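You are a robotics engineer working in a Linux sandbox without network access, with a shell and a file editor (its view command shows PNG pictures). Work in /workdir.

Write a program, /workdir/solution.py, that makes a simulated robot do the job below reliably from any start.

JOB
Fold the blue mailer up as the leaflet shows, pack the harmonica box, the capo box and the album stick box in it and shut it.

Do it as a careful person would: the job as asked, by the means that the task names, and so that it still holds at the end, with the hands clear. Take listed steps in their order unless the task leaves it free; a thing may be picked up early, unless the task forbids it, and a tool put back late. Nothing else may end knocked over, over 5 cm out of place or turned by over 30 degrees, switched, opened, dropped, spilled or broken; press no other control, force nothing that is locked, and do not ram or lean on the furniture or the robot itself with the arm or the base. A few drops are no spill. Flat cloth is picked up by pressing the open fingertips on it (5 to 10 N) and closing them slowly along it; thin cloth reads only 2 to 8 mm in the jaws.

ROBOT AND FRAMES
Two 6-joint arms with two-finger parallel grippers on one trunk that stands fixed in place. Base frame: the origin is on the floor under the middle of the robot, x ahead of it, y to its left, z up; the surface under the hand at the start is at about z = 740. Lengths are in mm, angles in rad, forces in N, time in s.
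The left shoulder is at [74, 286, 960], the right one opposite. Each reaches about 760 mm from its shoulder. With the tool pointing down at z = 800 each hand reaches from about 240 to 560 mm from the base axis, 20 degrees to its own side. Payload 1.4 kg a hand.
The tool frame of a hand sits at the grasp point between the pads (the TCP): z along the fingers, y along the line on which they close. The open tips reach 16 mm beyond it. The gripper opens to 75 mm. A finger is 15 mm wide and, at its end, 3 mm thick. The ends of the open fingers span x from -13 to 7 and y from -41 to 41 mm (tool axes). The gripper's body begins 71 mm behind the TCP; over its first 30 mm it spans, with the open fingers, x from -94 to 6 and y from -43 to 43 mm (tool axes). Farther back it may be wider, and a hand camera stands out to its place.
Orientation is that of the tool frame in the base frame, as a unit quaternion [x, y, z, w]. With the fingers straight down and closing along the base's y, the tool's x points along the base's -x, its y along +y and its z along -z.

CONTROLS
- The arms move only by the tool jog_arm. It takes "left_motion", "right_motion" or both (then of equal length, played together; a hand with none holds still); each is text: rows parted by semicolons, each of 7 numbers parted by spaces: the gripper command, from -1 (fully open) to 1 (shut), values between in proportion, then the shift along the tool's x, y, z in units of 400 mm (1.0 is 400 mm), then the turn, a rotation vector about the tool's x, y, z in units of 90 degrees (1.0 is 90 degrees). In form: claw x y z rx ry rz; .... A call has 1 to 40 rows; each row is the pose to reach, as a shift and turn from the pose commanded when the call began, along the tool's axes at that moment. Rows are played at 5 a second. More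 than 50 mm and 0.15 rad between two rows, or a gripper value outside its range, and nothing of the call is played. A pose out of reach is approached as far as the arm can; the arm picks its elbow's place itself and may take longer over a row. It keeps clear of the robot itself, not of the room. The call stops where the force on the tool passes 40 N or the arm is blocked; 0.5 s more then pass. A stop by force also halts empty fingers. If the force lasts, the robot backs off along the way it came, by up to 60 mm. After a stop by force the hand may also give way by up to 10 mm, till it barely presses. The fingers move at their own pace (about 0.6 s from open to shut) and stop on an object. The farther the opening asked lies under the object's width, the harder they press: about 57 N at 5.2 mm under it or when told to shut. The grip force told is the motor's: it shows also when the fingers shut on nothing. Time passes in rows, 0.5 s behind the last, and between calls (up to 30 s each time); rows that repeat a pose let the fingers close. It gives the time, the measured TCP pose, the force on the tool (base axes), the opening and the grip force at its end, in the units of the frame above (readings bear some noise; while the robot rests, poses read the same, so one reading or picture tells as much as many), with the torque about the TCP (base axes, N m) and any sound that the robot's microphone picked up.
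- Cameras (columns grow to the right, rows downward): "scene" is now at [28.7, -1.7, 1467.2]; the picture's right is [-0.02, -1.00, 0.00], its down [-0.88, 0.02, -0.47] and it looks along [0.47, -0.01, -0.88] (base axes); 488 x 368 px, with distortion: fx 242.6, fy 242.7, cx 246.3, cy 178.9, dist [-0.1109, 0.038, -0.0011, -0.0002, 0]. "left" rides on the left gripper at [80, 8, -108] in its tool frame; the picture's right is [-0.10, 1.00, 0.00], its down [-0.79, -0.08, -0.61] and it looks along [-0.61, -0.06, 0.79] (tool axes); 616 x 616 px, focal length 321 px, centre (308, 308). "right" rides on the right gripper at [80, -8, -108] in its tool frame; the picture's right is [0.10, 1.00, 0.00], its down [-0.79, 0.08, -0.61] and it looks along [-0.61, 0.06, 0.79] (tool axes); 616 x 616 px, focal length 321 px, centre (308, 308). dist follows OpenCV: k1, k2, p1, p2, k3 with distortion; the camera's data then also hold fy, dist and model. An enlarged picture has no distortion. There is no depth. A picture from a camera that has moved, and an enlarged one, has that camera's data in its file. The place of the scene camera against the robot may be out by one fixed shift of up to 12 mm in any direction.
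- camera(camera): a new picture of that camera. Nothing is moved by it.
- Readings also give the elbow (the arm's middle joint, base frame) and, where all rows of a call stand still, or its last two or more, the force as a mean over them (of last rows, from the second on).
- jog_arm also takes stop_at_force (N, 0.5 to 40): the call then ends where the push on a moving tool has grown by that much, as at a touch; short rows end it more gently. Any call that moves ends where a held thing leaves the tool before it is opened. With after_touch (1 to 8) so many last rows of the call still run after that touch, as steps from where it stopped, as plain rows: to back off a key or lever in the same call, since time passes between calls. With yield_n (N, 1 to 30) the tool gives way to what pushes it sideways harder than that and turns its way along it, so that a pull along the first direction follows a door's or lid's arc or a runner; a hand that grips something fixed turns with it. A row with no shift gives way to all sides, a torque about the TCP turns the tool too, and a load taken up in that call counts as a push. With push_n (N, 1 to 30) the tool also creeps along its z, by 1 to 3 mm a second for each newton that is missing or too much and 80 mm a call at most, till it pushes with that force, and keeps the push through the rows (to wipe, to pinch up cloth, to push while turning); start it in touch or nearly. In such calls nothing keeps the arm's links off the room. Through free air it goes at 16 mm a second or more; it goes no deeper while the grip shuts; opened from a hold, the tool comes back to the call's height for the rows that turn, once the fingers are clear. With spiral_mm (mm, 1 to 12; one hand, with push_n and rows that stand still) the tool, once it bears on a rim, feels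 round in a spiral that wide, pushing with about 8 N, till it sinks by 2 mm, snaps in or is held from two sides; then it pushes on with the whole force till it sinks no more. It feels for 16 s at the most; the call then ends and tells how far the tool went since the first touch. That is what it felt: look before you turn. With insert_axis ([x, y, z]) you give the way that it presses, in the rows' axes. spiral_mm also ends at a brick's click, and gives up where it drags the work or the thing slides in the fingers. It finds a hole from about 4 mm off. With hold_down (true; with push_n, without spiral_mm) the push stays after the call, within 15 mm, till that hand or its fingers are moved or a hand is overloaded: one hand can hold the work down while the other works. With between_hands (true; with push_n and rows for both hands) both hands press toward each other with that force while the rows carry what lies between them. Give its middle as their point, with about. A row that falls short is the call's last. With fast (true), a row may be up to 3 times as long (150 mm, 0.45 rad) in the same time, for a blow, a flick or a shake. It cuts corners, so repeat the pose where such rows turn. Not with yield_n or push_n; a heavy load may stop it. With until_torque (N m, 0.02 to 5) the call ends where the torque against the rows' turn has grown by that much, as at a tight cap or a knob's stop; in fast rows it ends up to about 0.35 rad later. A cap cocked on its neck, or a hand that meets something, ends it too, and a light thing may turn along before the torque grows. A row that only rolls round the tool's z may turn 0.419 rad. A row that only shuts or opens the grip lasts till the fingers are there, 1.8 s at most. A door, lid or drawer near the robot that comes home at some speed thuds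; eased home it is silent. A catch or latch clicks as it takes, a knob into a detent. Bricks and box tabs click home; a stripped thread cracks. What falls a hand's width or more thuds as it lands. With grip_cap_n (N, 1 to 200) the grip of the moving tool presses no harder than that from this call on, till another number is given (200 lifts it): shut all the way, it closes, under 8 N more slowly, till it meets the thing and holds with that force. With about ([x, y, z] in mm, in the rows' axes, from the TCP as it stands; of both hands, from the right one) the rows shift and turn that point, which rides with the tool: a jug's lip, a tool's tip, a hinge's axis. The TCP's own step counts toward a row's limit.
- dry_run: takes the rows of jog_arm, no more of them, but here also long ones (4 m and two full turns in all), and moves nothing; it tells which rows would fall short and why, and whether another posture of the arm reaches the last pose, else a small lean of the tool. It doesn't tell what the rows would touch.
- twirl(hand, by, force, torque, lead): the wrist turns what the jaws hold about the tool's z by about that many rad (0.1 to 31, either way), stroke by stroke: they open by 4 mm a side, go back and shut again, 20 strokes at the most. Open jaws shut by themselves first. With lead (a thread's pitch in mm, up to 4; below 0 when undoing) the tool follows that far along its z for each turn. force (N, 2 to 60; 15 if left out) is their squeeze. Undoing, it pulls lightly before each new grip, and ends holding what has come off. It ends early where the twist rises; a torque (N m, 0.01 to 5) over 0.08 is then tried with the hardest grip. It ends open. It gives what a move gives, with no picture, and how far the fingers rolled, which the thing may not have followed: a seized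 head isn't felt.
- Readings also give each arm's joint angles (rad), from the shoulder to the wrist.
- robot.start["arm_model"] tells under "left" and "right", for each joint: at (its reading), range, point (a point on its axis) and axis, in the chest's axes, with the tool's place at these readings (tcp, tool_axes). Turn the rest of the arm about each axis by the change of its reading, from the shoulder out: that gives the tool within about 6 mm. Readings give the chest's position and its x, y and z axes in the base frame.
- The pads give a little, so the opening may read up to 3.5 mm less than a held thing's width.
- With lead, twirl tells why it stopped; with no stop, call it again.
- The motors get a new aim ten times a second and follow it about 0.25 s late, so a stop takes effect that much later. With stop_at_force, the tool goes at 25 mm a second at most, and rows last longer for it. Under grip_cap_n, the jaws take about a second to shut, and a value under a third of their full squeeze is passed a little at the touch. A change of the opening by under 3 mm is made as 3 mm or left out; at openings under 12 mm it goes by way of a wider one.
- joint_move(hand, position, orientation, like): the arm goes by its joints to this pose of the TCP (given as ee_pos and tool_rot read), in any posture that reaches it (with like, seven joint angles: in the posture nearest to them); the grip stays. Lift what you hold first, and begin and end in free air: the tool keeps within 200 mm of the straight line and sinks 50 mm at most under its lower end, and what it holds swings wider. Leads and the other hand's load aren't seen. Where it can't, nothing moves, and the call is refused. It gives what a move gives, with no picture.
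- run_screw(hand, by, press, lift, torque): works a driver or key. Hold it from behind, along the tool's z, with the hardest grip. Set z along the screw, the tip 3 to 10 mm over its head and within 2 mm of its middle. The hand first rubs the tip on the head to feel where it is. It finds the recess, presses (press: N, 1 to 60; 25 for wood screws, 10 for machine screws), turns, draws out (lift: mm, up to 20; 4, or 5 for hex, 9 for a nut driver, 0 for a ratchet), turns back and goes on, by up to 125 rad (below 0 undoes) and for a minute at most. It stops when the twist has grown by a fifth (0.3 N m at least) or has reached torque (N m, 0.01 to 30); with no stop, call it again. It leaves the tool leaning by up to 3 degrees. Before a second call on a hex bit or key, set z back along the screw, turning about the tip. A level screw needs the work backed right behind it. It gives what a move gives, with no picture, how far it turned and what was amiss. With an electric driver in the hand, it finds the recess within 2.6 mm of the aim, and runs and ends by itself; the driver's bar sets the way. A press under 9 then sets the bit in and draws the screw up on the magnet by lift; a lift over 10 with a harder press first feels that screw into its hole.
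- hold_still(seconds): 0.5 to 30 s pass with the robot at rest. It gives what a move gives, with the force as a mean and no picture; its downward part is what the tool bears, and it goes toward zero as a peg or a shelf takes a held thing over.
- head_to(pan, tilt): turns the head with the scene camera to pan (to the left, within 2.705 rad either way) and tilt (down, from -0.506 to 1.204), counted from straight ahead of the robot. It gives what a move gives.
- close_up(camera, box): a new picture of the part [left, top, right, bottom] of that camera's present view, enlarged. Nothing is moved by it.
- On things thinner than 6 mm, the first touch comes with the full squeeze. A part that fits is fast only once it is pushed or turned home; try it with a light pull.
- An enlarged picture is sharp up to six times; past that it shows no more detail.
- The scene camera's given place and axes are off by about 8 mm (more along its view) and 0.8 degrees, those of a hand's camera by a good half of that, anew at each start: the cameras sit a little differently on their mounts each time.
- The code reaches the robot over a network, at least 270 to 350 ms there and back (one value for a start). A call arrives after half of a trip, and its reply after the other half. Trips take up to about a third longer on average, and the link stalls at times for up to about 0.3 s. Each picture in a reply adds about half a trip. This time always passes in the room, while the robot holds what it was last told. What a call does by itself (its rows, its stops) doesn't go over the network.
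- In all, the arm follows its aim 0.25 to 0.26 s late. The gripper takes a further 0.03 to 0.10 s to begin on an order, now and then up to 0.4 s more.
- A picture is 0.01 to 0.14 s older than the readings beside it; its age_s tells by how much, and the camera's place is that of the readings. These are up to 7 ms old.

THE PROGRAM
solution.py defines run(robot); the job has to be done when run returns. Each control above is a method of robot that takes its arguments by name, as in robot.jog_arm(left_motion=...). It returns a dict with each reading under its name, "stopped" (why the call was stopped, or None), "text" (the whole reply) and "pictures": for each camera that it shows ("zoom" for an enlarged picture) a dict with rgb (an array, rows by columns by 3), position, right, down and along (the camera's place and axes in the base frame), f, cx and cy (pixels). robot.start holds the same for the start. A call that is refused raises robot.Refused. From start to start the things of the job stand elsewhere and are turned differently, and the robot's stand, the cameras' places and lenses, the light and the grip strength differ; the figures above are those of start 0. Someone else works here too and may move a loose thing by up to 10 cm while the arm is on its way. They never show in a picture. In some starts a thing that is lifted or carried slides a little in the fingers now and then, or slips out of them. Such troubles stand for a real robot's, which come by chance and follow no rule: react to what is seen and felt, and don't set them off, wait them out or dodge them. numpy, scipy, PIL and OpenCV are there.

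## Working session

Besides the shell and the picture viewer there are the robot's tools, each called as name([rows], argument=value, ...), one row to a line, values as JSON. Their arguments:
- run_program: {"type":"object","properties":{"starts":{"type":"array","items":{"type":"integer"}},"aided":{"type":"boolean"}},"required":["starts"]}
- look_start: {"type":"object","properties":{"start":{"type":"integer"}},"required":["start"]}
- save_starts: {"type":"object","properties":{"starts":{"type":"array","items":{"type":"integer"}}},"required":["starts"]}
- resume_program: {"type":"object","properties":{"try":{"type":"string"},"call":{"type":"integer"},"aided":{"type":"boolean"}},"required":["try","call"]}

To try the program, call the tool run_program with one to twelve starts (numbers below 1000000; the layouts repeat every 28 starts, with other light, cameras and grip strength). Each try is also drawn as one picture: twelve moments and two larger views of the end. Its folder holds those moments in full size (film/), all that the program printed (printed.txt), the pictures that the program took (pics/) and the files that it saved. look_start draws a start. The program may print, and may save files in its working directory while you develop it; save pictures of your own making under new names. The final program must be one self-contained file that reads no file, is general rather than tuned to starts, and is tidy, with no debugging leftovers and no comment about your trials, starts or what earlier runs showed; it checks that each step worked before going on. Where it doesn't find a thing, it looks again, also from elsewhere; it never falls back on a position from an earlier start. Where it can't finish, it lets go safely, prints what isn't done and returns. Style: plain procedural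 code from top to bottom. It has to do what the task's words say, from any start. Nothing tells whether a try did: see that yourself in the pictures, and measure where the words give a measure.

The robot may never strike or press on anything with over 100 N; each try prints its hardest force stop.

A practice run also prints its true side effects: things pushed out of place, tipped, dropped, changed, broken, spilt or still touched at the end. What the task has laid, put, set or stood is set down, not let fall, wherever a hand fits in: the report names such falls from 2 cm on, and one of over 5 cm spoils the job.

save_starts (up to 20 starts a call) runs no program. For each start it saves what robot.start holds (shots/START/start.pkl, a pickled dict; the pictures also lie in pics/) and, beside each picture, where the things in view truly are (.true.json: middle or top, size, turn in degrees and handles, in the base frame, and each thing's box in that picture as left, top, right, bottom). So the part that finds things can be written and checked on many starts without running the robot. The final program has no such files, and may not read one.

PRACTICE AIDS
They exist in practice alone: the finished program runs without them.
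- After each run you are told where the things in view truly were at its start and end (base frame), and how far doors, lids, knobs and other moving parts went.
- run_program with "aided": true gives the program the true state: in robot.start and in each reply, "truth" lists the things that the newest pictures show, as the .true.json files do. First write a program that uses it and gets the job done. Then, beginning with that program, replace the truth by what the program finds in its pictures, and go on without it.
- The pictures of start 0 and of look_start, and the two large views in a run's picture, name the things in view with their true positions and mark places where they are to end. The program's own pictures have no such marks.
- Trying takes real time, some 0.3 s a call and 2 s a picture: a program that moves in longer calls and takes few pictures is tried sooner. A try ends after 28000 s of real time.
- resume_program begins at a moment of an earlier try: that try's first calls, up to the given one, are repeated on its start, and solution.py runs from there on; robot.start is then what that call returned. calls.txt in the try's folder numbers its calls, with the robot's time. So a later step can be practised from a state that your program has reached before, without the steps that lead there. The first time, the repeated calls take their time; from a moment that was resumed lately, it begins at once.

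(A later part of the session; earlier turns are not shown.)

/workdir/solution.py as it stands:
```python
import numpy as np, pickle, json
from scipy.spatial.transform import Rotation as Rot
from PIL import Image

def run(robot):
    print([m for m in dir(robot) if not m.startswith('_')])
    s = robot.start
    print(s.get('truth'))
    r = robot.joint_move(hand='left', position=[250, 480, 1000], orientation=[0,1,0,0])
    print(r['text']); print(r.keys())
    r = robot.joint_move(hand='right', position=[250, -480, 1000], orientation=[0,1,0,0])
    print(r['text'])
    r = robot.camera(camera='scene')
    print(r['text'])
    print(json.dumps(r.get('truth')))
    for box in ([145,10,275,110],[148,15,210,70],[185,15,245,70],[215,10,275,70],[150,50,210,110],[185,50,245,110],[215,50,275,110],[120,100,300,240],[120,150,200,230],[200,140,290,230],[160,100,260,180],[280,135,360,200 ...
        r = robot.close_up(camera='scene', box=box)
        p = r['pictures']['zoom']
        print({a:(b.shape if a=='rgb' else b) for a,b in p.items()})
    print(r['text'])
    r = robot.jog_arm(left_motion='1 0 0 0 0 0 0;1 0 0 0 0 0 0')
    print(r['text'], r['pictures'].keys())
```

run_program(starts=[0], aided=true)

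```text
start 0: the program ran to its end; ended at 11 s after 16 calls; force stops 0; side effects: none; picture: runs/003_start0/film.png
truly, at the start (base frame, mm): blue mailer middle [405.0, 129.0, 741.0], turned -77.0 degrees; harmonica box middle [435.0, -346.0, 756.0], turned 162.0 degrees; blue mailer inside top [409.0, 130.0, 743.0], turned -77.0 degrees; capo box middle [457.0, -277.0, 756.0], turned 162.0 degrees; album stick box middle [479.0, -209.0, 756.0], turned 162.0 degrees; blue mailer front wall middle [312.0, 107.0, 741.0], turned to 0.0 degrees (shut 90.0, open 0.0); blue mailer right front ear middle [342.0, -15.0, 741.0], turned to -0.0 degrees (shut 90.0, open 0.0); order board middle [457.0, -277.0, 744.0], turned 162.0 degrees; blue mailer right inner wall middle [455.0, -84.0, 741.0], turned to 0.0 degrees (shut 90.0, open 0.0); blue mailer right wall top middle [446.0, -46.0, 741.0], turned to 0.0 degrees (shut 90.0, open 0.0); blue mailer left front ear middle [284.0, 231.0, 741.0], turned to -0.0 degrees (shut 90.0, open 0.0); blue mailer right outer wall middle [437.0, -7.0, 741.0], turned to -0.0 degrees (shut 90.0, open 0.0); blue mailer left outer wall middle [373.0, 265.0, 741.0], turned to -0.0 degrees (shut 90.0, open 0.0); blue mailer back wall middle [498.0, 151.0, 741.0], turned to -0.0 degrees (shut 90.0, open 0.0); blue mailer right back ear middle [525.0, 28.0, 741.0], turned to 0.0 degrees (shut 90.0, open 0.0); blue mailer left wall top middle [364.0, 304.0, 741.0], turned to 0.0 degrees (shut 90.0, open 0.0)
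truly, at the end (base frame, mm): blue mailer middle [405.0, 129.0, 741.0], turned -77.0 degrees; harmonica box middle [435.0, -346.0, 756.0], turned 162.0 degrees; blue mailer inside top [409.0, 130.0, 743.0], turned -77.0 degrees; capo box middle [457.0, -277.0, 756.0], turned 162.0 degrees; album stick box middle [479.0, -209.0, 756.0], turned 162.0 degrees; blue mailer left inner wall middle [355.0, 342.0, 741.0], turned to 0.0 degrees (shut 90.0, open 0.0); blue mailer left wall top middle [364.0, 304.0, 741.0], turned to 0.0 degrees (shut 90.0, open 0.0); blue mailer left outer wall middle [373.0, 265.0, 741.0], turned to -0.0 degrees (shut 90.0, open 0.0); blue mailer left front ear middle [284.0, 231.0, 741.0], turned to -0.0 degrees (shut 90.0, open 0.0); order board middle [457.0, -277.0, 744.0], turned 162.0 degrees; blue mailer left back ear middle [468.0, 274.0, 741.0], turned to 0.0 degrees (shut 90.0, open 0.0); purple mini plug middle [542.0, 607.0, 754.0], turned 90.0 degrees; red mini plug middle [542.0, 639.0, 754.0], turned 90.0 degrees; green mini plug middle [542.0, 671.0, 754.0], turned 90.0 degrees; blue mailer left lid wing middle [562.0, 288.0, 741.0], turned to 0.0 degrees (shut 90.0, open 0.0)
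truly, parts that move: blue mailer front wall turns from 90 (shut) to 0 (open) degrees: 0 at the start, 0 to 0 on the way, 0 at the end; blue mailer right front ear turns from 90 (shut) to 0 (open) degrees: -0 at the start, -0 to -0 on the way, -0 at the end; blue mailer right inner wall turns from 90 (shut) to 0 (open) degrees: 0 at the start, 0 to 0 on the way, 0 at the end; blue mailer right wall top turns from 90 (shut) to 0 (open) degrees: 0 at the start, 0 to 0 on the way, 0 at the end; blue mailer left front ear turns from 90 (shut) to 0 (open) degrees: -0 at the start, -0 to -0 on the way, -0 at the end; blue mailer right outer wall turns from 90 (shut) to 0 (open) degrees: -0 at the start, -0 to -0 on the way, -0 at the end; blue mailer left outer wall turns from 90 (shut) to 0 (open) degrees: -0 at the start, -0 to -0 on the way, -0 at the end; blue mailer back wall turns from 90 (shut) to 0 (open) degrees: -0 at the start, -0 to -0 on the way, -0 at the end
_s': 0.106, 'rgb': (372, 488, 3)}
{'position': array([  28.7,   -1.7, 1467.2]), 'right': array([-0.0227, -0.9997,  0.    ]), 'down': array([-0.884 ,  0.02  , -0.4671]), 'along': array([ 0.467 , -0.0106, -0.8842]), 'f': 1426.8, 'cx': 251.8, 'cy': 780.6, 'age_s': 0.122, 'rgb': (372, 488, 3)}
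{'position': array([  28.7,   -1.7, 1467.2]), 'right': array([-0.0227, -0.9997,  0.    ]), 'down': array([-0.884 ,  0.02  , -0.4671]), 'along': array([ 0.467 , -0.0106, -0.8842]), 'f': 621.8, 'cx': 342.1, 'cy': 209.8, 'age_s': 0.115, 'rgb': (372, 488, 3)}
{'position': array([  28.7,   -1.7, 1467.2]), 'right': array([-0.0227, -0.9997,  0.    ]), 'down': array([-0.884 ,  0.02  , -0.4671]), 'along': array([ 0.467 , -0.0106, -0.8842]), 'f': 1093.7, 'cx': 643.2, 'cy': 133.8, 'age_s': 0.121, 'rgb': (372, 488, 3)}
{'position': array([  28.7,   -1.7, 1467.2]), 'right': array([-0.0227, -0.9997,  0.    ]), 'down': array([-0.884 ,  0.02  , -0.4671]), 'along': array([ 0.467 , -0.0106, -0.8842]), 'f': 996.3, 'cx': 249.3, 'cy': 160.5, 'age_s': 0.127, 'rgb': (372, 488, 3)}
{'position': array([  28.7,   -1.7, 1467.2]), 'right': array([-0.0227, -0.9997,  0.    ]), 'down': array([-0.884 ,  0.02  , -0.4671]), 'along': array([ 0.467 , -0.0106, -0.8842]), 'f': 1103.3, 'cx': 413.4, 'cy': 367.0, 'age_s': 0.122, 'rgb': (372, 488, 3)}
{'position': array([  28.7,   -1.7, 1467.2]), 'right': array([-0.0227, -0.9997,  0.    ]), 'down': array([-0.884 ,  0.02  , -0.4671]), 'along': array([ 0.467 , -0.0106, -0.8842]), 'f': 1353.9, 'cx': -176.6, 'cy': 251.2, 'age_s': 0.105, 'rgb': (372, 488, 3)}
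5.58 times; it has an f, cx and cy of its own
clock: 11.0
left_ee_pos: [252.6, 483.1, 998.1]
left_tool_rot: [-0.003, 1.0, 0.002, -0.002]
left_ft_force: [0.8, 1.3, 0.6]
left_mean force: [1.27, 0.91, 0.79]
left_moment: [-0.02, 0.02, 0.03]
left_opening: 0.0
left_finger_force: 41.1
left_joint angles: [-0.656, 0.105, 0.0, 1.644, 1.393, 1.576, -0.651]
left_elbow: [97.9, 329.1, 1223.0]
right_ee_pos: [253.1, -482.8, 999.0]
right_tool_rot: [0.004, 1.0, -0.003, 0.001]
right_ft_force: [0.9, -0.6, 1.0]
right_mean force: [0.72, -0.64, 0.59]
right_moment: [0.0, -0.03, 0.01]
right_opening: 75.1
right_finger_force: 0.1
right_joint angles: [-0.656, 0.101, 0.0, 1.644, 1.393, 1.574, -0.648]
right_elbow: [97.0, -328.1, 1223.1]
left joints allow a turn about the tool's z of: [1.396, -2.967]
chest position: [0.0, 0.0, 959.9]
chest axes: [[1.0, 0.0, 0.0], [0.0, 1.0, 0.0], [0.0, 0.0, 1.0]]
head pan, tilt: [-0.023, 1.086] dict_keys([])
```

```bash
cd /workdir; ls -R runs | head -60; head -c 7000 runs/003_start0/printed.txt; cat runs/003_start0/calls.txt
```

```text
runs:
003_start0

runs/003_start0:
calls.txt
film
film.png
pics
printed.txt
solution.py

runs/003_start0/film:
00_0s.png
01_0s.png
02_4s.png
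03_4s.png
04_4s.png
05_4s.png
06_9s.png
07_9s.png
08_9s.png
09_9s.png
10_11s.png
11_11s.png

runs/003_start0/pics:
000_left.json
000_left.png
000_right.json
000_right.png
000_scene.json
000_scene.png
003_scene.json
003_scene.png
004_zoom.json
004_zoom.png
005_zoom.json
005_zoom.png
006_zoom.json
006_zoom.png
007_zoom.json
007_zoom.png
008_zoom.json
008_zoom.png
009_zoom.json
009_zoom.png
010_zoom.json
010_zoom.png
011_zoom.json
011_zoom.png
012_zoom.json
012_zoom.png
013_zoom.json
013_zoom.png
014_zoom.json
014_zoom.png
015_zoom.json
015_zoom.png
['Refused', 'start']
[{'name': 'blue mailer', 'centre': [405.0, 129.0, 741.0], 'size': [206.0, 118.0, 3.0], 'yaw': -77.0, 'tilt': 0, 'foot_top_z': [740.0, 743.0]}, {'name': 'harmonica box', 'centre': [435.0, -346.0, 756.0], 'size': [108.0, 34.0, 17.0], 'yaw': 162.0, 'tilt': 0, 'foot_top_z': [748.0, 765.0]}, {'name': 'blue mailer inside', 'top': [409.0, 130.0, 743.0], 'size': [162.0, 91.0], 'yaw': -77.0}, {'name': 'capo box', 'centre': [457.0, -277.0, 756.0], 'size': [85.0, 45.0, 16.0], 'yaw': 162.0, 'tilt': 0, 'foot_top_z': [748.0, 764.0]}, {'name': 'album stick box', 'centre': [479.0, -209.0, 756.0], 'size': [70.0, 40.0, 16.0], 'yaw': 162.0, 'tilt': 0, 'foot_top_z': [748.0, 764.0]}, {'name': 'blue mailer front wall', 'centre': [312.0, 107.0, 741.0], 'moves': 'turns', 'axis': [-0.23, 0.97, 0.0], 'pivot': [347.0, 116.0, 741.0], 'now': 0.0, 'shut_open': [90.0, 0.0]}, {'name': 'blue mailer right front ear', 'centre': [342.0, -15.0, 741.0], 'handles': [[351.0, -35.0, 741.0]], 'moves': 'turns', 'axis': [-0.97, -0.23, 0.0], 'pivot': [334.0, 10.0, 741.0], 'now': -0.0, 'shut_open': [90.0, 0.0]}, {'name': 'order board', 'centre': [457.0, -277.0, 744.0], 'size': [140.0, 220.0, 8.0], 'yaw': 162.0, 'tilt': 0, 'foot_top_z': [740.0, 748.0]},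 {'name': 'blue mailer right inner wall', 'centre': [455.0, -84.0, 741.0], 'handles': [[461.0, -112.0, 741.0]], 'moves': 'turns', 'axis': [-0.97, -0.23, 0.0], 'pivot': [447.0, -49.0, 741.0], 'now': 0.0, 'shut_open': [90.0, 0.0]}, {'name': 'blue mailer right wall top', 'centre': [446.0, -46.0, 741.0], 'moves': 'turns', 'axis': [-0.97, -0.23, 0.0], 'pivot': [445.0, -43.0, 741.0], 'now': 0.0, 'shut_open': [90.0, 0.0]}, {'name': 'blue mailer left front ear', 'centre': [284.0, 231.0, 741.0], 'handles': [[283.0, 252.0, 741.0]], 'moves': 'turns', 'axis': [0.97, 0.23, 0.0], 'pivot': [288.0, 204.0, 741.0], 'now': -0.0, 'shut_open': [90.0, 0.0]}, {'name': 'blue mailer right outer wall', 'centre': [437.0, -7.0, 741.0], 'moves': 'turns', 'axis': [-0.97, -0.23, 0.0], 'pivot': [428.0, 29.0, 741.0], 'now': -0.0, 'shut_open': [90.0, 0.0]}, {'name': 'blue mailer left outer wall', 'centre': [373.0, 265.0, 741.0], 'moves': 'turns', 'axis': [0.97, 0.23, 0.0], 'pivot': [381.0, 230.0, 741.0], 'now': -0.0, 'shut_open': [90.0, 0.0]}, {'name': 'blue mailer back wall', 'centre': [498.0, 151.0, 741.0], 'moves': 'turns', 'axis': [0.23, -0.97, 0.0], 'pivot': [462.0, 143.0, 741.0], 'now': -0.0, 'shut_open': [90.0, 0.0]}, {'name': 'blue mailer right back ear', 'centre': [525.0, 28.0, 741.0], 'handles': [[526.0, 7.0, 741.0]], 'moves': 'turns', 'axis': [-0.97, -0.23, 0.0], 'pivot': [521.0, 54.0, 741.0], 'now': 0.0, 'shut_open': [90.0, 0.0]}, {'name': 'blue mailer left wall top', 'centre': [364.0, 304.0, 741.0], 'moves': 'turns', 'axis': [0.97, 0.23, 0.0], 'pivot': [365.0, 301.0, 741.0], 'now': 0.0, 'shut_open': [90.0, 0.0]}]
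clock: 1.8
left_ee_pos: [254.0, 484.0, 998.8]
left_tool_rot: [-0.017, 1.0, 0.008, -0.002]
left_ft_force: [1.7, 0.6, 0.9]
left_moment: [0.04, -0.03, 0.01]
left_opening: 75.1
left_finger_force: 0.1
left_joint angles: [-0.654, 0.108, 0.0, 1.639, 1.389, 1.585, -0.62]
left_elbow: [98.0, 328.9, 1222.0]
right_ee_pos: [370.6, -193.0, 950.7]
right_tool_rot: [-0.002, 1.0, 0.004, -0.002]
right_ft_force: [0.6, -0.5, -0.5]
right_moment: [0.03, 0.0, 0.02]
right_opening: 75.1
right_finger_force: 0.0
right_joint angles: [0.288, 0.384, 0.0, 1.482, 1.278, 1.56, 0.286]
right_elbow: [174.0, -266.0, 1204.9]
chest position: [0.0, 0.0, 959.9]
chest axes: [[1.0, 0.0001, 0.0], [-0.0001, 1.0, 0.0], [0.0, 0.0, 1.0]]
head pan, tilt: [-0.023, 1.086]
dict_keys(['stopped', 'text', 'clock', 'left_ee_pos', 'left_tool_rot', 'left_ft_force', 'left_moment', 'left_opening', 'left_finger_force', 'left_joint angles', 'left_elbow', 'right_ee_pos', 'right_tool_rot', 'right_ft_force', 'right_moment', 'right_opening', 'right_finger_force', 'right_joint angles', 'right_elbow', 'chest position', 'chest axes', 'head pan, tilt', 'truth', 'pictures'])
clock: 3.5
left_ee_pos: [253.6, 483.9, 998.8]
left_tool_rot: [-0.004, 1.0, 0.004, -0.002]
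left_ft_force: [0.9, 0.6, 0.8]
left_moment: [0.0, 0.02, 0.01]
left_opening: 75.1
left_finger_force: 0.1
left_joint angles: [-0.654, 0.108, 0.0, 1.639, 1.393, 1.58, -0.648]
left_elbow: [98.0, 328.9, 1222.0]
right_ee_pos: [255.3, -482.4, 999.6]
right_tool_rot: [0.019, 1.0, -0.005, 0.005]
right_ft_force: [2.6, -0.5, 1.1]
right_moment: [-0.04, -0.06, -0.04]
right_opening: 75.1
right_finger_force: 0.1
right_joint angles: [-0.654, 0.101, 0.0, 1.639, 1.386, 1.573, -0.616]
right_elbow: [97.0, -328.1, 1223.1]
chest position: [0.0, 0.0, 959.9]
chest axes: [[1.0, -0.0001, 0.0], [0.0001, 1.0, 0.0], [0.0, 0.0, 1.0]]
head pan, tilt: [-0.023, 1.086]
taken
[{"name": "blue mailer", "centre": [405.0, 129.0, 741.0], "size": [206.0, 118.0, 3.0], "yaw": -77.0, "tilt": 0, "foot_top_z": [740.0, 743.0]}, {"name": "harmonica box", "centre": [435.0, -346.0, 756.0], "size": [108.0, 34.0, 17.0], "yaw": 162.0, "tilt": 0, "foot_top_z": [748.0, 765.0]}, {"name": "blue mailer inside", "top": [409.0, 130.0, 743.0], "size": [162.0, 91.0], "yaw": -77.0}, {"name": "capo box", "centre": [457.0, -277.0, 756.0], "size": [85.0, 45.0, 16.0], "yaw": 162.0, "tilt": 0, "foot_top_z": [748.0, 764.0]}, {"name": "album stick box", "centre": [479.0, -209.0, 756.0], "size": [70.0, 40.0, 16.0], "yaw": 162.0, "tilt": 0, "foot_top_z": [748.0, 764.0]}, {"name": "blue mailer left inner wall", "centre": [355.0, 342.0, 741.0], "handles": [[348.0, 370.0, 741.0]], "moves": "turns", "axis": [0.97, 0.23, 0.0], "pivot": [363.0, 307.0, 741.0], "now": 0.0, "shut_open": [90.0, 0.0]}, {"name": "blue mailer left wall top", "centre": [364.0, 304.0, 741.0], "moves": "turns", "axis": [0.97, 0.23, 0.0], "pivot": [365.0, 301.0, 741.0], "now": 0.0, "shut_open": [90.0, 0.0]}, {"name": "blue mailer left outer wall", "centre": [373.0, 265.0, 741.0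], "moves": "turns", "axis": [0.97, 0.23, 0.0], "pivot": [381.0, 230.0, 741.0], "now": -0.0, "shut_open": [90.0, 0.0]}, {"name": "blue mailer left front ear", "centre": [284.0, 231.0, 741.0], "handles": [[283.0, 252.0, 741.0]], "moves": "turns", "axis": [0.97, 0.23, 0.0], "pivot": [288.0, 204.0, 741.0], "now": -0.0, "shut_open": [90.0, 0.0]}, {"name": "order board", "centre": [457.0, -277.0, 744.0], "size": [140.0, 220.0, 8.0], "yaw": 162.0, "tilt": 0, "foot_top_z": [740.0, 748.0]}, {"name": "blue mailer left back ear", "centre": [468.0, 274.0, 741.0], "handles": [[459.0, 293.0, 741.0]], "moves": "turns", "axis": [0.97, 0.23, 0.0], "pivot": [476.0, 248.0, 741.0], "now": 0.0, "shut_open": [90.0, 0.0]}, {"name": "purple mini plug", "centre": [542.0, 607.0, 754.0], "size": [11.0, 11.0, 41.0], "yaw": 90.0, "tilt": 90, "foot_top_z": [748.0, 759.0]}, {"name": "red mini plug", "centre": [542.0, 639.0, 754.0], "size": [11.0, 11.0, 41.0], "yaw": 90.0, "tilt": 90, "foot_top_z": [748.0, 759.0]}, {"name": "green mini plug", "centre": [542.0, 671.0, 754.0], "size": [11.0, 11.0, 41.0], "yaw": 90.0, "tilt": 90, "foo1 1.8 s joint_move
2 3.5 s joint_move
3 3.8 s camera
4 4.3 s close_up
5 4.7 s close_up
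6 5.2 s close_up
7 5.6 s close_up
8 6.1 s close_up
9 6.5 s close_up
10 7.0 s close_up
11 7.5 s close_up
12 7.9 s close_up
13 8.3 s close_up
14 8.8 s close_up
15 9.2 s close_up
16 11.0 s jog_arm
```

View /workdir/runs/003_start0/film.png

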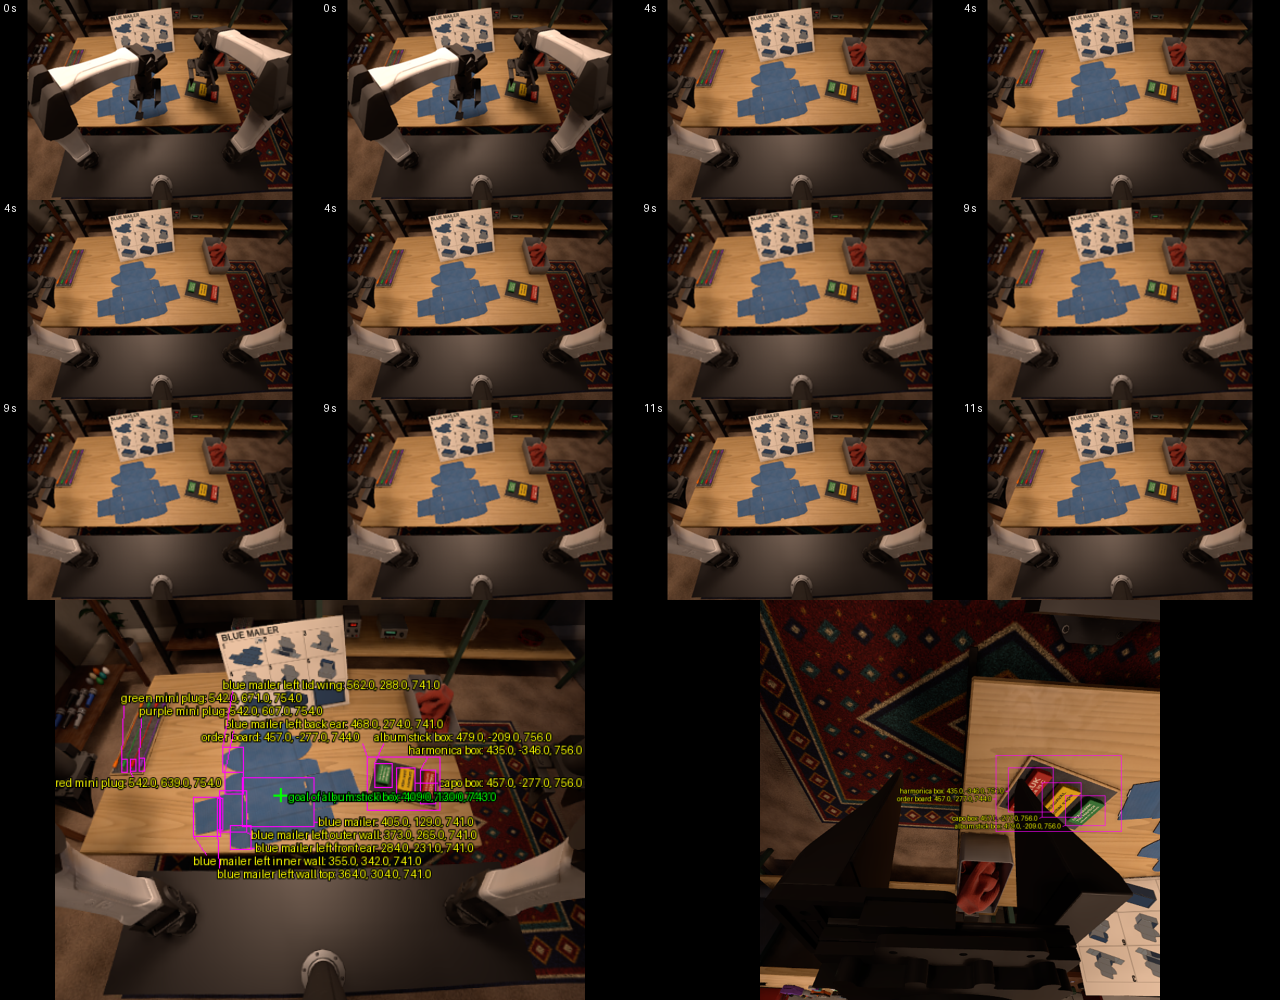

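```bash
cd /workdir; python3 -c "
import numpy as np
from PIL import Image
L=[np.array(Image.open(f'runs/003_start0/pics/{i:03d}_zoom.png').convert('RGB')) for i in range(4,16)]
M=np.vstack([np.hstack(L[i*3:i*3+3]) for i in range(2)])
Image.fromarray(M).save('tmp/a.png')
M=np.vstack([np.hstack(L[i*3:i*3+3]) for i in range(2,4)])
Image.fromarray(M).save('tmp/b.png')
"
```

```text
(no output)
```

View /workdir/tmp/a.png

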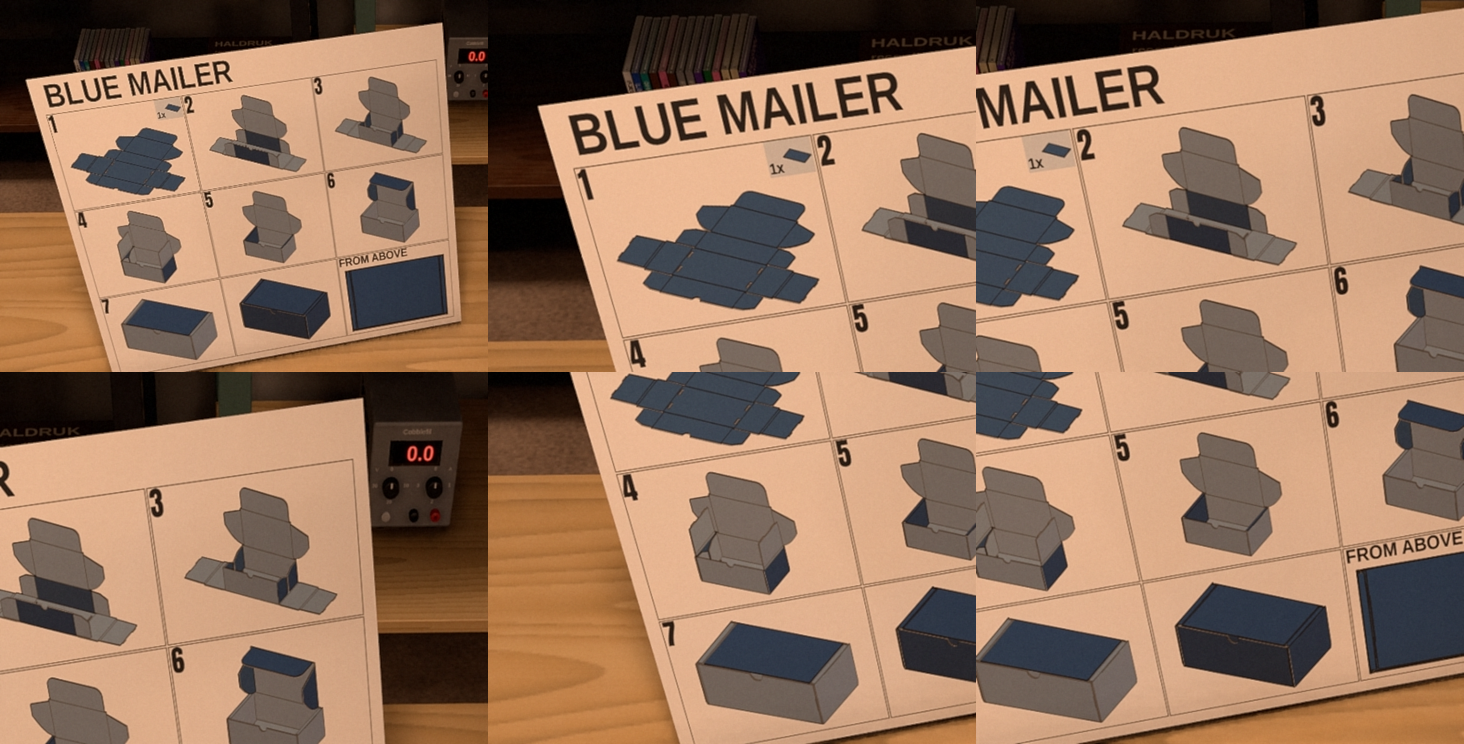

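View /workdir/tmp/b.png

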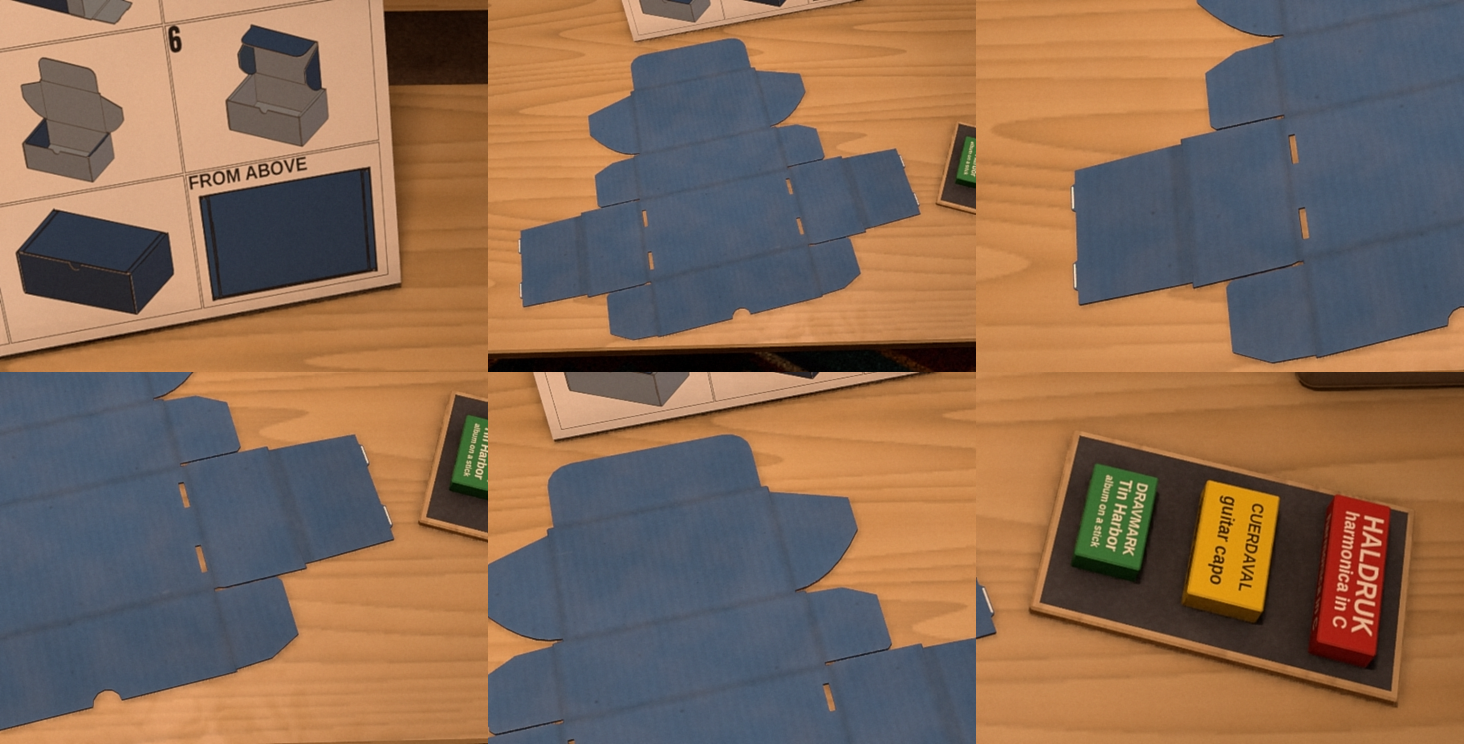

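```bash
cd /workdir
cat > kin.py <<'EOF'
import numpy as np, pickle
from scipy.spatial.transform import Rotation as Rot
IDX=[0,1,3,4,5,6]
class Kin:
    def __init__(s, m, chest=(0,0,960.)):
        s.at=np.array(m['at'])[IDX]; s.rng=np.array(m['range'])[IDX]
        s.pt=np.array(m['point'])[IDX]+chest; s.ax=np.array(m['axis'])[IDX]
        s.ax/=np.linalg.norm(s.ax,axis=1)[:,None]
        s.tcp=np.array(m['tcp'])+chest; s.R=Rot.from_matrix(np.array(m['tool_axes']).T).as_matrix()
    def fk(s,q,full=False):
        R=np.eye(3); t=np.zeros(3); P=[];A=[]
        for i in range(6):
            P.append(R@s.pt[i]+t); A.append(R@s.ax[i])
            a=s.ax[i]; th=q[i]-s.at[i]
            K=np.array([[0,-a[2],a[1]],[a[2],0,-a[0]],[-a[1],a[0],0]])
            Ri=np.eye(3)+np.sin(th)*K+(1-np.cos(th))*K@K
            t=t+R@(s.pt[i]-Ri@s.pt[i]); R=R@Ri
        p=R@s.tcp+t; Rt=R@s.R
        if full: return p,Rt,np.array(P),np.array(A)
        return p,Rt
    def ik(s,p,R,q0=None,n=60):
        q=np.array(s.at if q0 is None else q0,float)
        for _ in range(n):
            pc,Rc,P,A=s.fk(q,True)
            e=np.r_[p-pc,200*Rot.from_matrix(R@Rc.T).as_rotvec()]
            if np.linalg.norm(e)<0.05: break
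            J=np.vstack([np.cross(A,pc-P).T,200*A.T])
            dq=np.linalg.solve(J.T@J+100*np.eye(6),J.T@e)
            dq*=min(1,0.4/np.abs(dq).max())
            q=np.clip(q+dq,s.rng[:,0],s.rng[:,1])
        return q,np.linalg.norm(e)
def load(s=0):
    d=pickle.load(open(f'/workdir/shots/{s}/start.pkl','rb'))
    return {h:Kin(d['arm_model'][h]) for h in ('left','right')}
if __name__=='__main__':
    np.set_printoptions(precision=3,suppress=True)
    K=load(0)
    for h in K:
        p,R,P,A=K[h].fk(np.array([0,0,np.pi/2,0,np.pi/2,0]),True)
        print(h,p,R,P,A,sep='\n')
    print(K['left'].fk([-0.656, 0.105, 1.644, 1.393, 1.576, -0.651]))
    for s in (1,2,3):
        print(load(s)['left'].fk([-0.656, 0.105, 1.644, 1.393, 1.576, -0.651])[0])
EOF
python3 kin.py; grep -o '"name": "[^"]*"' runs/003_start0/printed.txt | sort | uniq -c; cat shots/*/pics/*.true.json | grep -o '"name": "[^"]*"' | sort | uniq -c
```

```text
left
[ 565.335  299.989 1239.901]
[[-0.  0.  1.]
 [-0.  1. -0.]
 [-1. -0. -0.]]
[[  60.     300.     919.1  ]
 [  80.012  299.947  960.   ]
 [  80.02   299.93  1224.003]
 [ 325.052  299.988 1284.007]
 [ 399.022  299.952 1323.458]
 [ 434.355  300.017 1283.973]]
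[[ 0.  0. -1.]
 [ 0.  1.  0.]
 [ 0.  1. -0.]
 [ 0.  1. -0.]
 [ 0.  0.  1.]
 [-1.  0.  0.]]
right
[ 565.281 -300.003 1239.924]
[[-0. -0.  1.]
 [-0.  1.  0.]
 [-1. -0. -0.]]
[[  60.    -300.     919.1  ]
 [  80.028 -300.005  960.   ]
 [  79.981 -299.981 1224.025]
 [ 324.995 -299.919 1283.972]
 [ 399.039 -299.949 1323.5  ]
 [ 434.296 -300.004 1283.99 ]]
[[ 0.  0.  1.]
 [-0.  1.  0.]
 [-0.  1. -0.]
 [-0.  1. -0.]
 [-0. -0. -1.]
 [ 1.  0. -0.]]
(array([252.601, 483.04 , 998.039]), array([[-1.   , -0.005, -0.004],
       [-0.005,  1.   ,  0.004],
       [ 0.004,  0.004, -1.   ]]))
[252.637 483.066 998.017]
[252.732 482.987 998.011]
[252.654 483.089 998.03 ]
      1 "name": "album stick box"
      1 "name": "blue mailer inside"
      1 "name": "blue mailer left back ear"
      1 "name": "blue mailer left front ear"
      1 "name": "blue mailer left inner wall"
      1 "name": "blue mailer left lid wing"
      1 "name": "blue mailer left outer wall"
      1 "name": "blue mailer left wall top"
      1 "name": "blue mailer"
      1 "name": "capo box"
      1 "name": "green mini plug"
      1 "name": "harmonica box"
      1 "name": "order board"
      1 "name": "purple mini plug"
      1 "name": "red mini plug"
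     84 "name": "album stick box"
     84 "name": "blue mailer back wall"
     84 "name": "blue mailer front wall"
     84 "name": "blue mailer inside"
     33 "name": "blue mailer left back ear"
     72 "name": "blue mailer left front ear"
      3 "name": "blue mailer left inner wall"
      3 "name": "blue mailer left lid wing"
     75 "name": "blue mailer left outer wall"
     30 "name": "blue mailer left wall top"
     18 "name": "blue mailer lid"
     81 "name": "blue mailer right back ear"
     81 "name": "blue mailer right front ear"
     78 "name": "blue mailer right inner wall"
     39 "name": "blue mailer right lid wing"
     84 "name": "blue mailer right outer wall"
     81 "name": "blue mailer right wall top"
     84 "name": "blue mailer"
     84 "name": "capo box"
     84 "name": "harmonica box"
     78 "name": "order board"
```

```bash
cd /workdir; cat > geo.py <<'EOF'
import json,numpy as np,collections
acc=collections.defaultdict(list)
poses={}
for s in range(28):
    T={}
    for c in ['scene','left','right']:
        for t in json.load(open(f'shots/{s}/pics/000_{c}.true.json'))['things']:
            T[t['name']]=t
    c=np.array(T['blue mailer']['centre'][:2])
    a=np.array(T['blue mailer right outer wall']['centre'][:2])-c
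    if 'blue mailer left outer wall' in T: a=np.array(T['blue mailer right outer wall']['centre'][:2])-T['blue mailer left outer wall']['centre'][:2]
    y=np.arctan2(a[1],a[0])
    U=np.array([np.cos(y),np.sin(y)]);V=np.array([-U[1],U[0]])
    for n,t in T.items():
        if not n.startswith('blue'): continue
        for k in ('centre','pivot','top','handles'):
            if k in t:
                p=np.array(t[k]).reshape(-1,3)[0]
                acc[n,k].append([(p[:2]-c)@U,(p[:2]-c)@V,p[2]])
    b=np.array(T['capo box']['centre'][:2])-c
    print(s,c,round(np.degrees(y)+90,1),'board in mailer frame',round(b@U),round(b@V), 'az',round(np.degrees(np.arctan2(c[1],c[0]))))
for k,v in sorted(acc.items()):
    print(k,np.round(np.mean(v,0),1),np.round(np.std(v,0),1),len(v))
EOF
python3 geo.py
```

```text
0 [405. 129.] 13.2 board in mailer frame 407 -42 az 18
1 [390. 196.] -32.3 board in mailer frame 306 215 az 27
2 [400. 104.] -24.9 board in mailer frame 310 190 az 15
3 [303. 217.] 6.5 board in mailer frame 422 5 az 36
4 [305.  52.] -24.0 board in mailer frame 318 173 az 10
5 [313. 104.] -31.9 board in mailer frame 399 240 az 18
6 [363. 214.] -7.6 board in mailer frame 460 77 az 31
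7 [446. 190.] 15.5 board in mailer frame 443 -78 az 23
8 [409. 126.] -16.2 board in mailer frame 408 117 az 17
9 [357.  87.] -15.3 board in mailer frame 384 134 az 14
10 [314. 137.] -17.2 board in mailer frame 336 134 az 24
11 [360. 163.] 32.4 board in mailer frame 339 -144 az 24
12 [332.  58.] -20.7 board in mailer frame 342 95 az 10
13 [314. 256.] 4.5 board in mailer frame 416 -55 az 39
14 [299. 196.] 17.4 board in mailer frame 446 -148 az 33
15 [299. 204.] 10.5 board in mailer frame 458 -27 az 34
16 [350. 228.] 15.7 board in mailer frame 397 -126 az 33
17 [415.  83.] 17.7 board in mailer frame 420 -170 az 11
18 [405. 141.] -7.0 board in mailer frame 357 85 az 19
19 [298. 203.] -34.9 board in mailer frame 328 271 az 34
20 [351. 141.] -23.5 board in mailer frame 348 159 az 22
21 [354. 102.] -11.3 board in mailer frame 339 85 az 16
22 [342.  94.] 10.7 board in mailer frame 362 7 az 15
23 [458. 145.] 29.2 board in mailer frame 318 -283 az 18
24 [300. 176.] 24.7 board in mailer frame 352 -119 az 30
25 [311. 284.] 16.6 board in mailer frame 414 -98 az 42
26 [412. 243.] 4.3 board in mailer frame 350 -14 az 31
27 [349. 261.] -4.9 board in mailer frame 466 73 az 37
('blue mailer', 'centre') [  0.   0. 741.] [0. 0. 0.] 28
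('blue mailer back wall', 'centre') [1.00e-01 9.56e+01 7.41e+02] [0.4 0.4 0. ] 28
('blue mailer back wall', 'pivot') [ -0.   58.9 741. ] [0.4 0.4 0. ] 28
('blue mailer front wall', 'centre') [ 1.00e-01 -9.53e+01  7.41e+02] [0.4 0.4 0. ] 28
('blue mailer front wall', 'pivot') [ 1.00e-01 -5.91e+01  7.41e+02] [0.4 0.4 0. ] 28
('blue mailer inside', 'top') [1.00e-01 3.90e+00 7.43e+02] [0.4 0.4 0. ] 28
('blue mailer left back ear', 'centre') [-126.4   94.2  741. ] [0.4 0.6 0. ] 11
('blue mailer left back ear', 'handles') [-146.9   90.   741. ] [0.5 0.6 0. ] 11
('blue mailer left back ear', 'pivot') [-99.9  96.2 741. ] [0.5 0.5 0. ] 11
('blue mailer left front ear', 'centre') [-126.4  -94.2  741. ] [0.5 0.4 0. ] 24
('blue mailer left front ear', 'handles') [-146.8  -90.3  741. ] [0.5 0.5 0. ] 24
('blue mailer left front ear', 'pivot') [-99.9 -96.3 741. ] [0.5 0.5 0. ] 24
('blue mailer left inner wall', 'centre') [-2.184e+02  7.000e-01  7.410e+02] [0. 0. 0.] 1
('blue mailer left inner wall', 'handles') [-2.471e+02  7.000e-01  7.410e+02] [0. 0. 0.] 1
('blue mailer left inner wall', 'pivot') [-1.831e+02  4.000e-01  7.410e+02] [0. 0. 0.] 1
('blue mailer left lid wing', 'centre') [-119.3  189.9  741. ] [0. 0. 0.] 1
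('blue mailer left lid wing', 'handles') [-147.5  200.7  741. ] [0. 0. 0.] 1
('blue mailer left lid wing', 'pivot') [-91.5 188.6 741. ] [0. 0. 0.] 1
('blue mailer left outer wall', 'centre') [-140.   -0.  741.] [0.4 0.3 0. ] 25
('blue mailer left outer wall', 'pivot') [-103.2   -0.   741. ] [0.4 0.5 0. ] 25
('blue mailer left wall top', 'centre') [-1.797e+02 -2.000e-01  7.410e+02] [0.3 0.5 0. ] 10
('blue mailer left wall top', 'pivot') [-1.764e+02 -1.000e-01  7.410e+02] [0.3 0.5 0. ] 10
('blue mailer lid', 'centre') [-2.000e-01  1.895e+02  7.410e+02] [0.5 0.1 0. ] 6
('blue mailer lid', 'pivot') [1.000e-01 1.318e+02 7.410e+02] [0.4 0.3 0. ] 6
('blue mailer right back ear', 'centre') [126.5  94.1 741. ] [0.4 0.4 0. ] 27
('blue mailer right back ear', 'handles') [147.   90.3 741. ] [0.4 0.5 0. ] 27
('blue mailer right back ear', 'pivot') [ 99.9  96.2 741. ] [0.3 0.3 0. ] 27
('blue mailer right front ear', 'centre') [126.5 -94.3 741. ] [0.4 0.3 0. ] 27
('blue mailer right front ear', 'handles') [147.  -90.2 741. ] [0.3 0.4 0. ] 27
('blue mailer right front ear', 'pivot') [100.  -96.3 741. ] [0.5 0.4 0. ] 27
('blue mailer right inner wall', 'centre') [219.2  -0.  741. ] [0.4 0.5 0. ] 26
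('blue mailer right inner wall', 'handles') [ 2.475e+02 -1.000e-01  7.410e+02] [0.4 0.5 0. ] 26
('blue mailer right inner wall', 'pivot') [183.2  -0.  741. ] [0.3 0.5 0. ] 26
('blue mailer right lid wing', 'centre') [119.5 189.4 741. ] [0.6 0.5 0. ] 13
('blue mailer right lid wing', 'handles') [148.1 200.6 741. ] [0.6 0.5 0. ] 13
('blue mailer right lid wing', 'pivot') [ 92.1 188.1 741. ] [0.6 0.5 0. ] 13
('blue mailer right outer wall', 'centre') [140.2  -0.  741. ] [0.3 0.3 0. ] 28
('blue mailer right outer wall', 'pivot') [ 1.034e+02 -1.000e-01  7.410e+02] [0.4 0.4 0. ] 28
('blue mailer right wall top', 'centre') [179.9  -0.  741. ] [0.4 0.4 0. ] 27
('blue mailer right wall top', 'pivot') [ 1.764e+02 -1.000e-01  7.410e+02] [0.3 0.4 0. ] 27
```

```bash
cd /workdir; cat > lib0.py <<'EOF'
import numpy as np, pickle, json, cv2
from scipy.spatial.transform import Rotation as Rot, Slerp
np.set_printoptions(precision=1,suppress=True,linewidth=200)
HANDS=('left','right')
S={'log':[]}
DOWN=np.array([[-1.,0,0],[0,1,0],[0,0,-1]])
def unit(v):
    v=np.array(v,float); return v/np.linalg.norm(v)
def rot(axis,deg):
    return Rot.from_rotvec(unit(axis)*np.radians(deg)).as_matrix()
def frame(z,y):
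    z=unit(z); y=np.array(y,float); y=unit(y-z*(y@z)); return np.column_stack([np.cross(y,z),y,z])
def meas(h):
    r=S['r']; return np.array(r[h+'_ee_pos']),Rot.from_quat(r[h+'_tool_rot']).as_matrix()
def init(robot):
    S['robot']=robot; S['r']=robot.start; S['n']=0
    for h in HANDS:
        p,R=meas(h); S[h]=dict(p=p,R=R,g=robot.start[h+'_opening'])
def call(name,**kw):
    r=getattr(S['robot'],name)(**kw); S['n']+=1
    if 'left_ee_pos' in r: S['r']=r
    S['log'].append(dict(name=name,kw=kw,cmd={h:dict(S[h]) for h in HANDS},r={k:v for k,v in r.items() if k!='pictures'},read={k:v for k,v in S['r'].items() if k not in('pictures','text','truth','arm_model')}))
    return r
def jmove(h,p,R,**kw):
    r=call('joint_move',hand=h,position=[float(x) for x in p],orientation=[float(x) for x in Rot.from_matrix(R).as_quat()],**kw)
    S[h]['p']=np.array(p,float); S[h]['R']=R
    return r
def jog(paths,**kw):
    a={}
    for h,rows in paths.items():
        p0,R0=S[h]['p'],S[h]['R']
        a[h+'_motion']=';'.join(' '.join('%.5f'%x for x in [1-2*g/75.,*(R0.T@(p-p0)/400),*(Rot.from_matrix(R0.T@R).as_rotvec()/(np.pi/2))]) for p,R,g in rows)
    r=call('jog_arm',**a,**kw)
    for h,rows in paths.items():
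        p,R,g=rows[-1]
        S[h]=dict(p=p,R=R,g=g)
        if r['stopped']: S[h]['p'],S[h]['R']=meas(h)
    if r['stopped']: print('STOPPED',S['n'],r['stopped'])
    return r
def move(left=None,right=None,step=30,astep=0.13,hold=0,**kw):
    W={h:w for h,w in (('left',left),('right',right)) if w is not None}
    W={h:(w if isinstance(w,list) else [w]) for h,w in W.items()}
    cur={h:(S[h]['p'],S[h]['R'],S[h]['g']) for h in W}
    rows={h:[] for h in W}
    for k in range(max(len(w) for w in W.values())):
        nxt={}
        for h,w in W.items():
            t=tuple(w[min(k,len(w)-1)])+(None,None)
            nxt[h]=(cur[h][0] if t[0] is None else np.array(t[0],float),cur[h][1] if t[1] is None else t[1],cur[h][2] if t[2] is None else min(75,t[2]))
        n=1
        for h in W:
            n=max(n,int(np.ceil(np.linalg.norm(nxt[h][0]-cur[h][0])/step)),int(np.ceil(Rot.from_matrix(cur[h][1].T@nxt[h][1]).magnitude()/astep)))
        for h in W:
            rv=Rot.from_matrix(cur[h][1].T@nxt[h][1]).as_rotvec()
            for i in range(1,n+1):
                f=i/n
                rows[h].append((cur[h][0]+f*(nxt[h][0]-cur[h][0]),cur[h][1]@Rot.from_rotvec(f*rv).as_matrix(),min(75,nxt[h][2])))
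        cur=nxt
    for h in W: rows[h]+=[rows[h][-1]]*hold
    N=len(next(iter(rows.values())))
    for i in range(0,N,40):
        r=jog({h:rows[h][i:i+40] for h in W},**kw)
        if r['stopped']: break
    return r
def rep(h,tag=''):
    p,R=meas(h); r=S['r']
    print(f"[{S['n']}] {tag} {h} cmd",S[h]['p'],'meas',p,'d',p-S[h]['p'],'drot',np.degrees(Rot.from_matrix(R@S[h]['R'].T).as_rotvec()),'F',r.get(h+'_mean force',r[h+'_ft_force']),'op',r[h+'_opening'])
    for l in r['text'].split('\n'):
        if 'sound' in l.lower() or 'short' in l.lower(): print('   ',l)
def pic(c,box=None):
    r=call('camera',camera=c) if box is None else call('close_up',camera=c,box=[int(round(b)) for b in box])
    S['truth']=r.get('truth')
    return list(r['pictures'].values())[0]
def proj(P,X):
    d=np.atleast_2d(X)-P['position']; z=d@P['along']; x=d@P['right']/z; y=d@P['down']/z
    if 'dist' in P:
        k1,k2,p1,p2,k3=P['dist']; r2=x*x+y*y; s=1+k1*r2+k2*r2**2+k3*r2**3
        x,y=x*s+2*p1*x*y+p2*(r2+2*x*x),y*s+p1*(r2+2*y*y)+2*p2*x*y
    return np.column_stack([P['cx']+P['f']*x,P['cy']+P.get('fy',P['f'])*y])
def zoom(X,w,c='scene'):
    P=S['robot'].start['pictures'][c] if c=='scene' and 'pictures' in S['robot'].start and c in S['robot'].start['pictures'] else S['cam']
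    u,v=proj(P,X)[0]; h=w*0.75
    return pic(c,[u-w/2,v-h/2,u+w/2,v+h/2])
def angles():
    return {t['name'][12:]:t['now'] for t in (S.get('truth') or []) if 'now' in t}
def dump():
    pickle.dump(S['log'],open('log.pkl','wb'))
def true_frame(T):
    T={t['name']:t for t in T}
    c=np.array(T['blue mailer']['centre']); 
    a=np.array(T['blue mailer right outer wall']['pivot'])-T['blue mailer left outer wall']['pivot'] if 'blue mailer left outer wall' in T and 'blue mailer right outer wall' in T else None
    y=np.radians(T['blue mailer']['yaw']) if a is None else np.arctan2(a[1],a[0])
    return np.array([c[0],c[1],740.]),rot([0,0,1],np.degrees(y))
EOF
cat > e1.py <<'EOF'
def run(robot):
    init(robot)
    jmove('left',[250,480,1000],DOWN); jmove('right',[250,-480,1000],DOWN)
    c,M=true_frame(robot.start['truth'])
    W=lambda u,v,z=0: c+M@np.array([u,v,z])
    zoom(W(0,90),200)
    for u,v in [(-170,-40),(0,-40),(170,-40),(-90,120),(90,120),(-80,240),(80,240)]:
        zoom(W(u,v),84); print([(t['name'],t.get('centre'),t.get('pivot'),t.get('handles')) for t in S['truth'] if 'lid' in t['name'] or 'tuck' in t['name'] or 'flap' in t['name']])
    for y in ([-1,0,0],[-.47,0,.88]),:
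        pass
    look=unit([.47,0,-.88]); p=np.array([28.7,0,1467])+look*520
    for name,y in (('side',look),('top',np.cross(look,[0,1,0])),('45',look+np.cross(look,[0,1,0]))):
        for sg in (1,-1):
            R=frame([0,1,0],sg*np.array(y))
            try:
                jmove('right',p+[0,40,0],R)
            except robot.Refused as e:
                print(name,sg,e); continue
            for g in (75,0):
                move(right=(None,None,g),hold=5); rep('right',name)
                zoom(p+[0,-10,0],120)
    jmove('right',[250,-480,1000],DOWN)
    for g in (75,40,0):
        move(left=(None,None,g),hold=5); pic('left')
    dump()
EOF
cat lib0.py e1.py > solution.py
```

```text
(no output)
```

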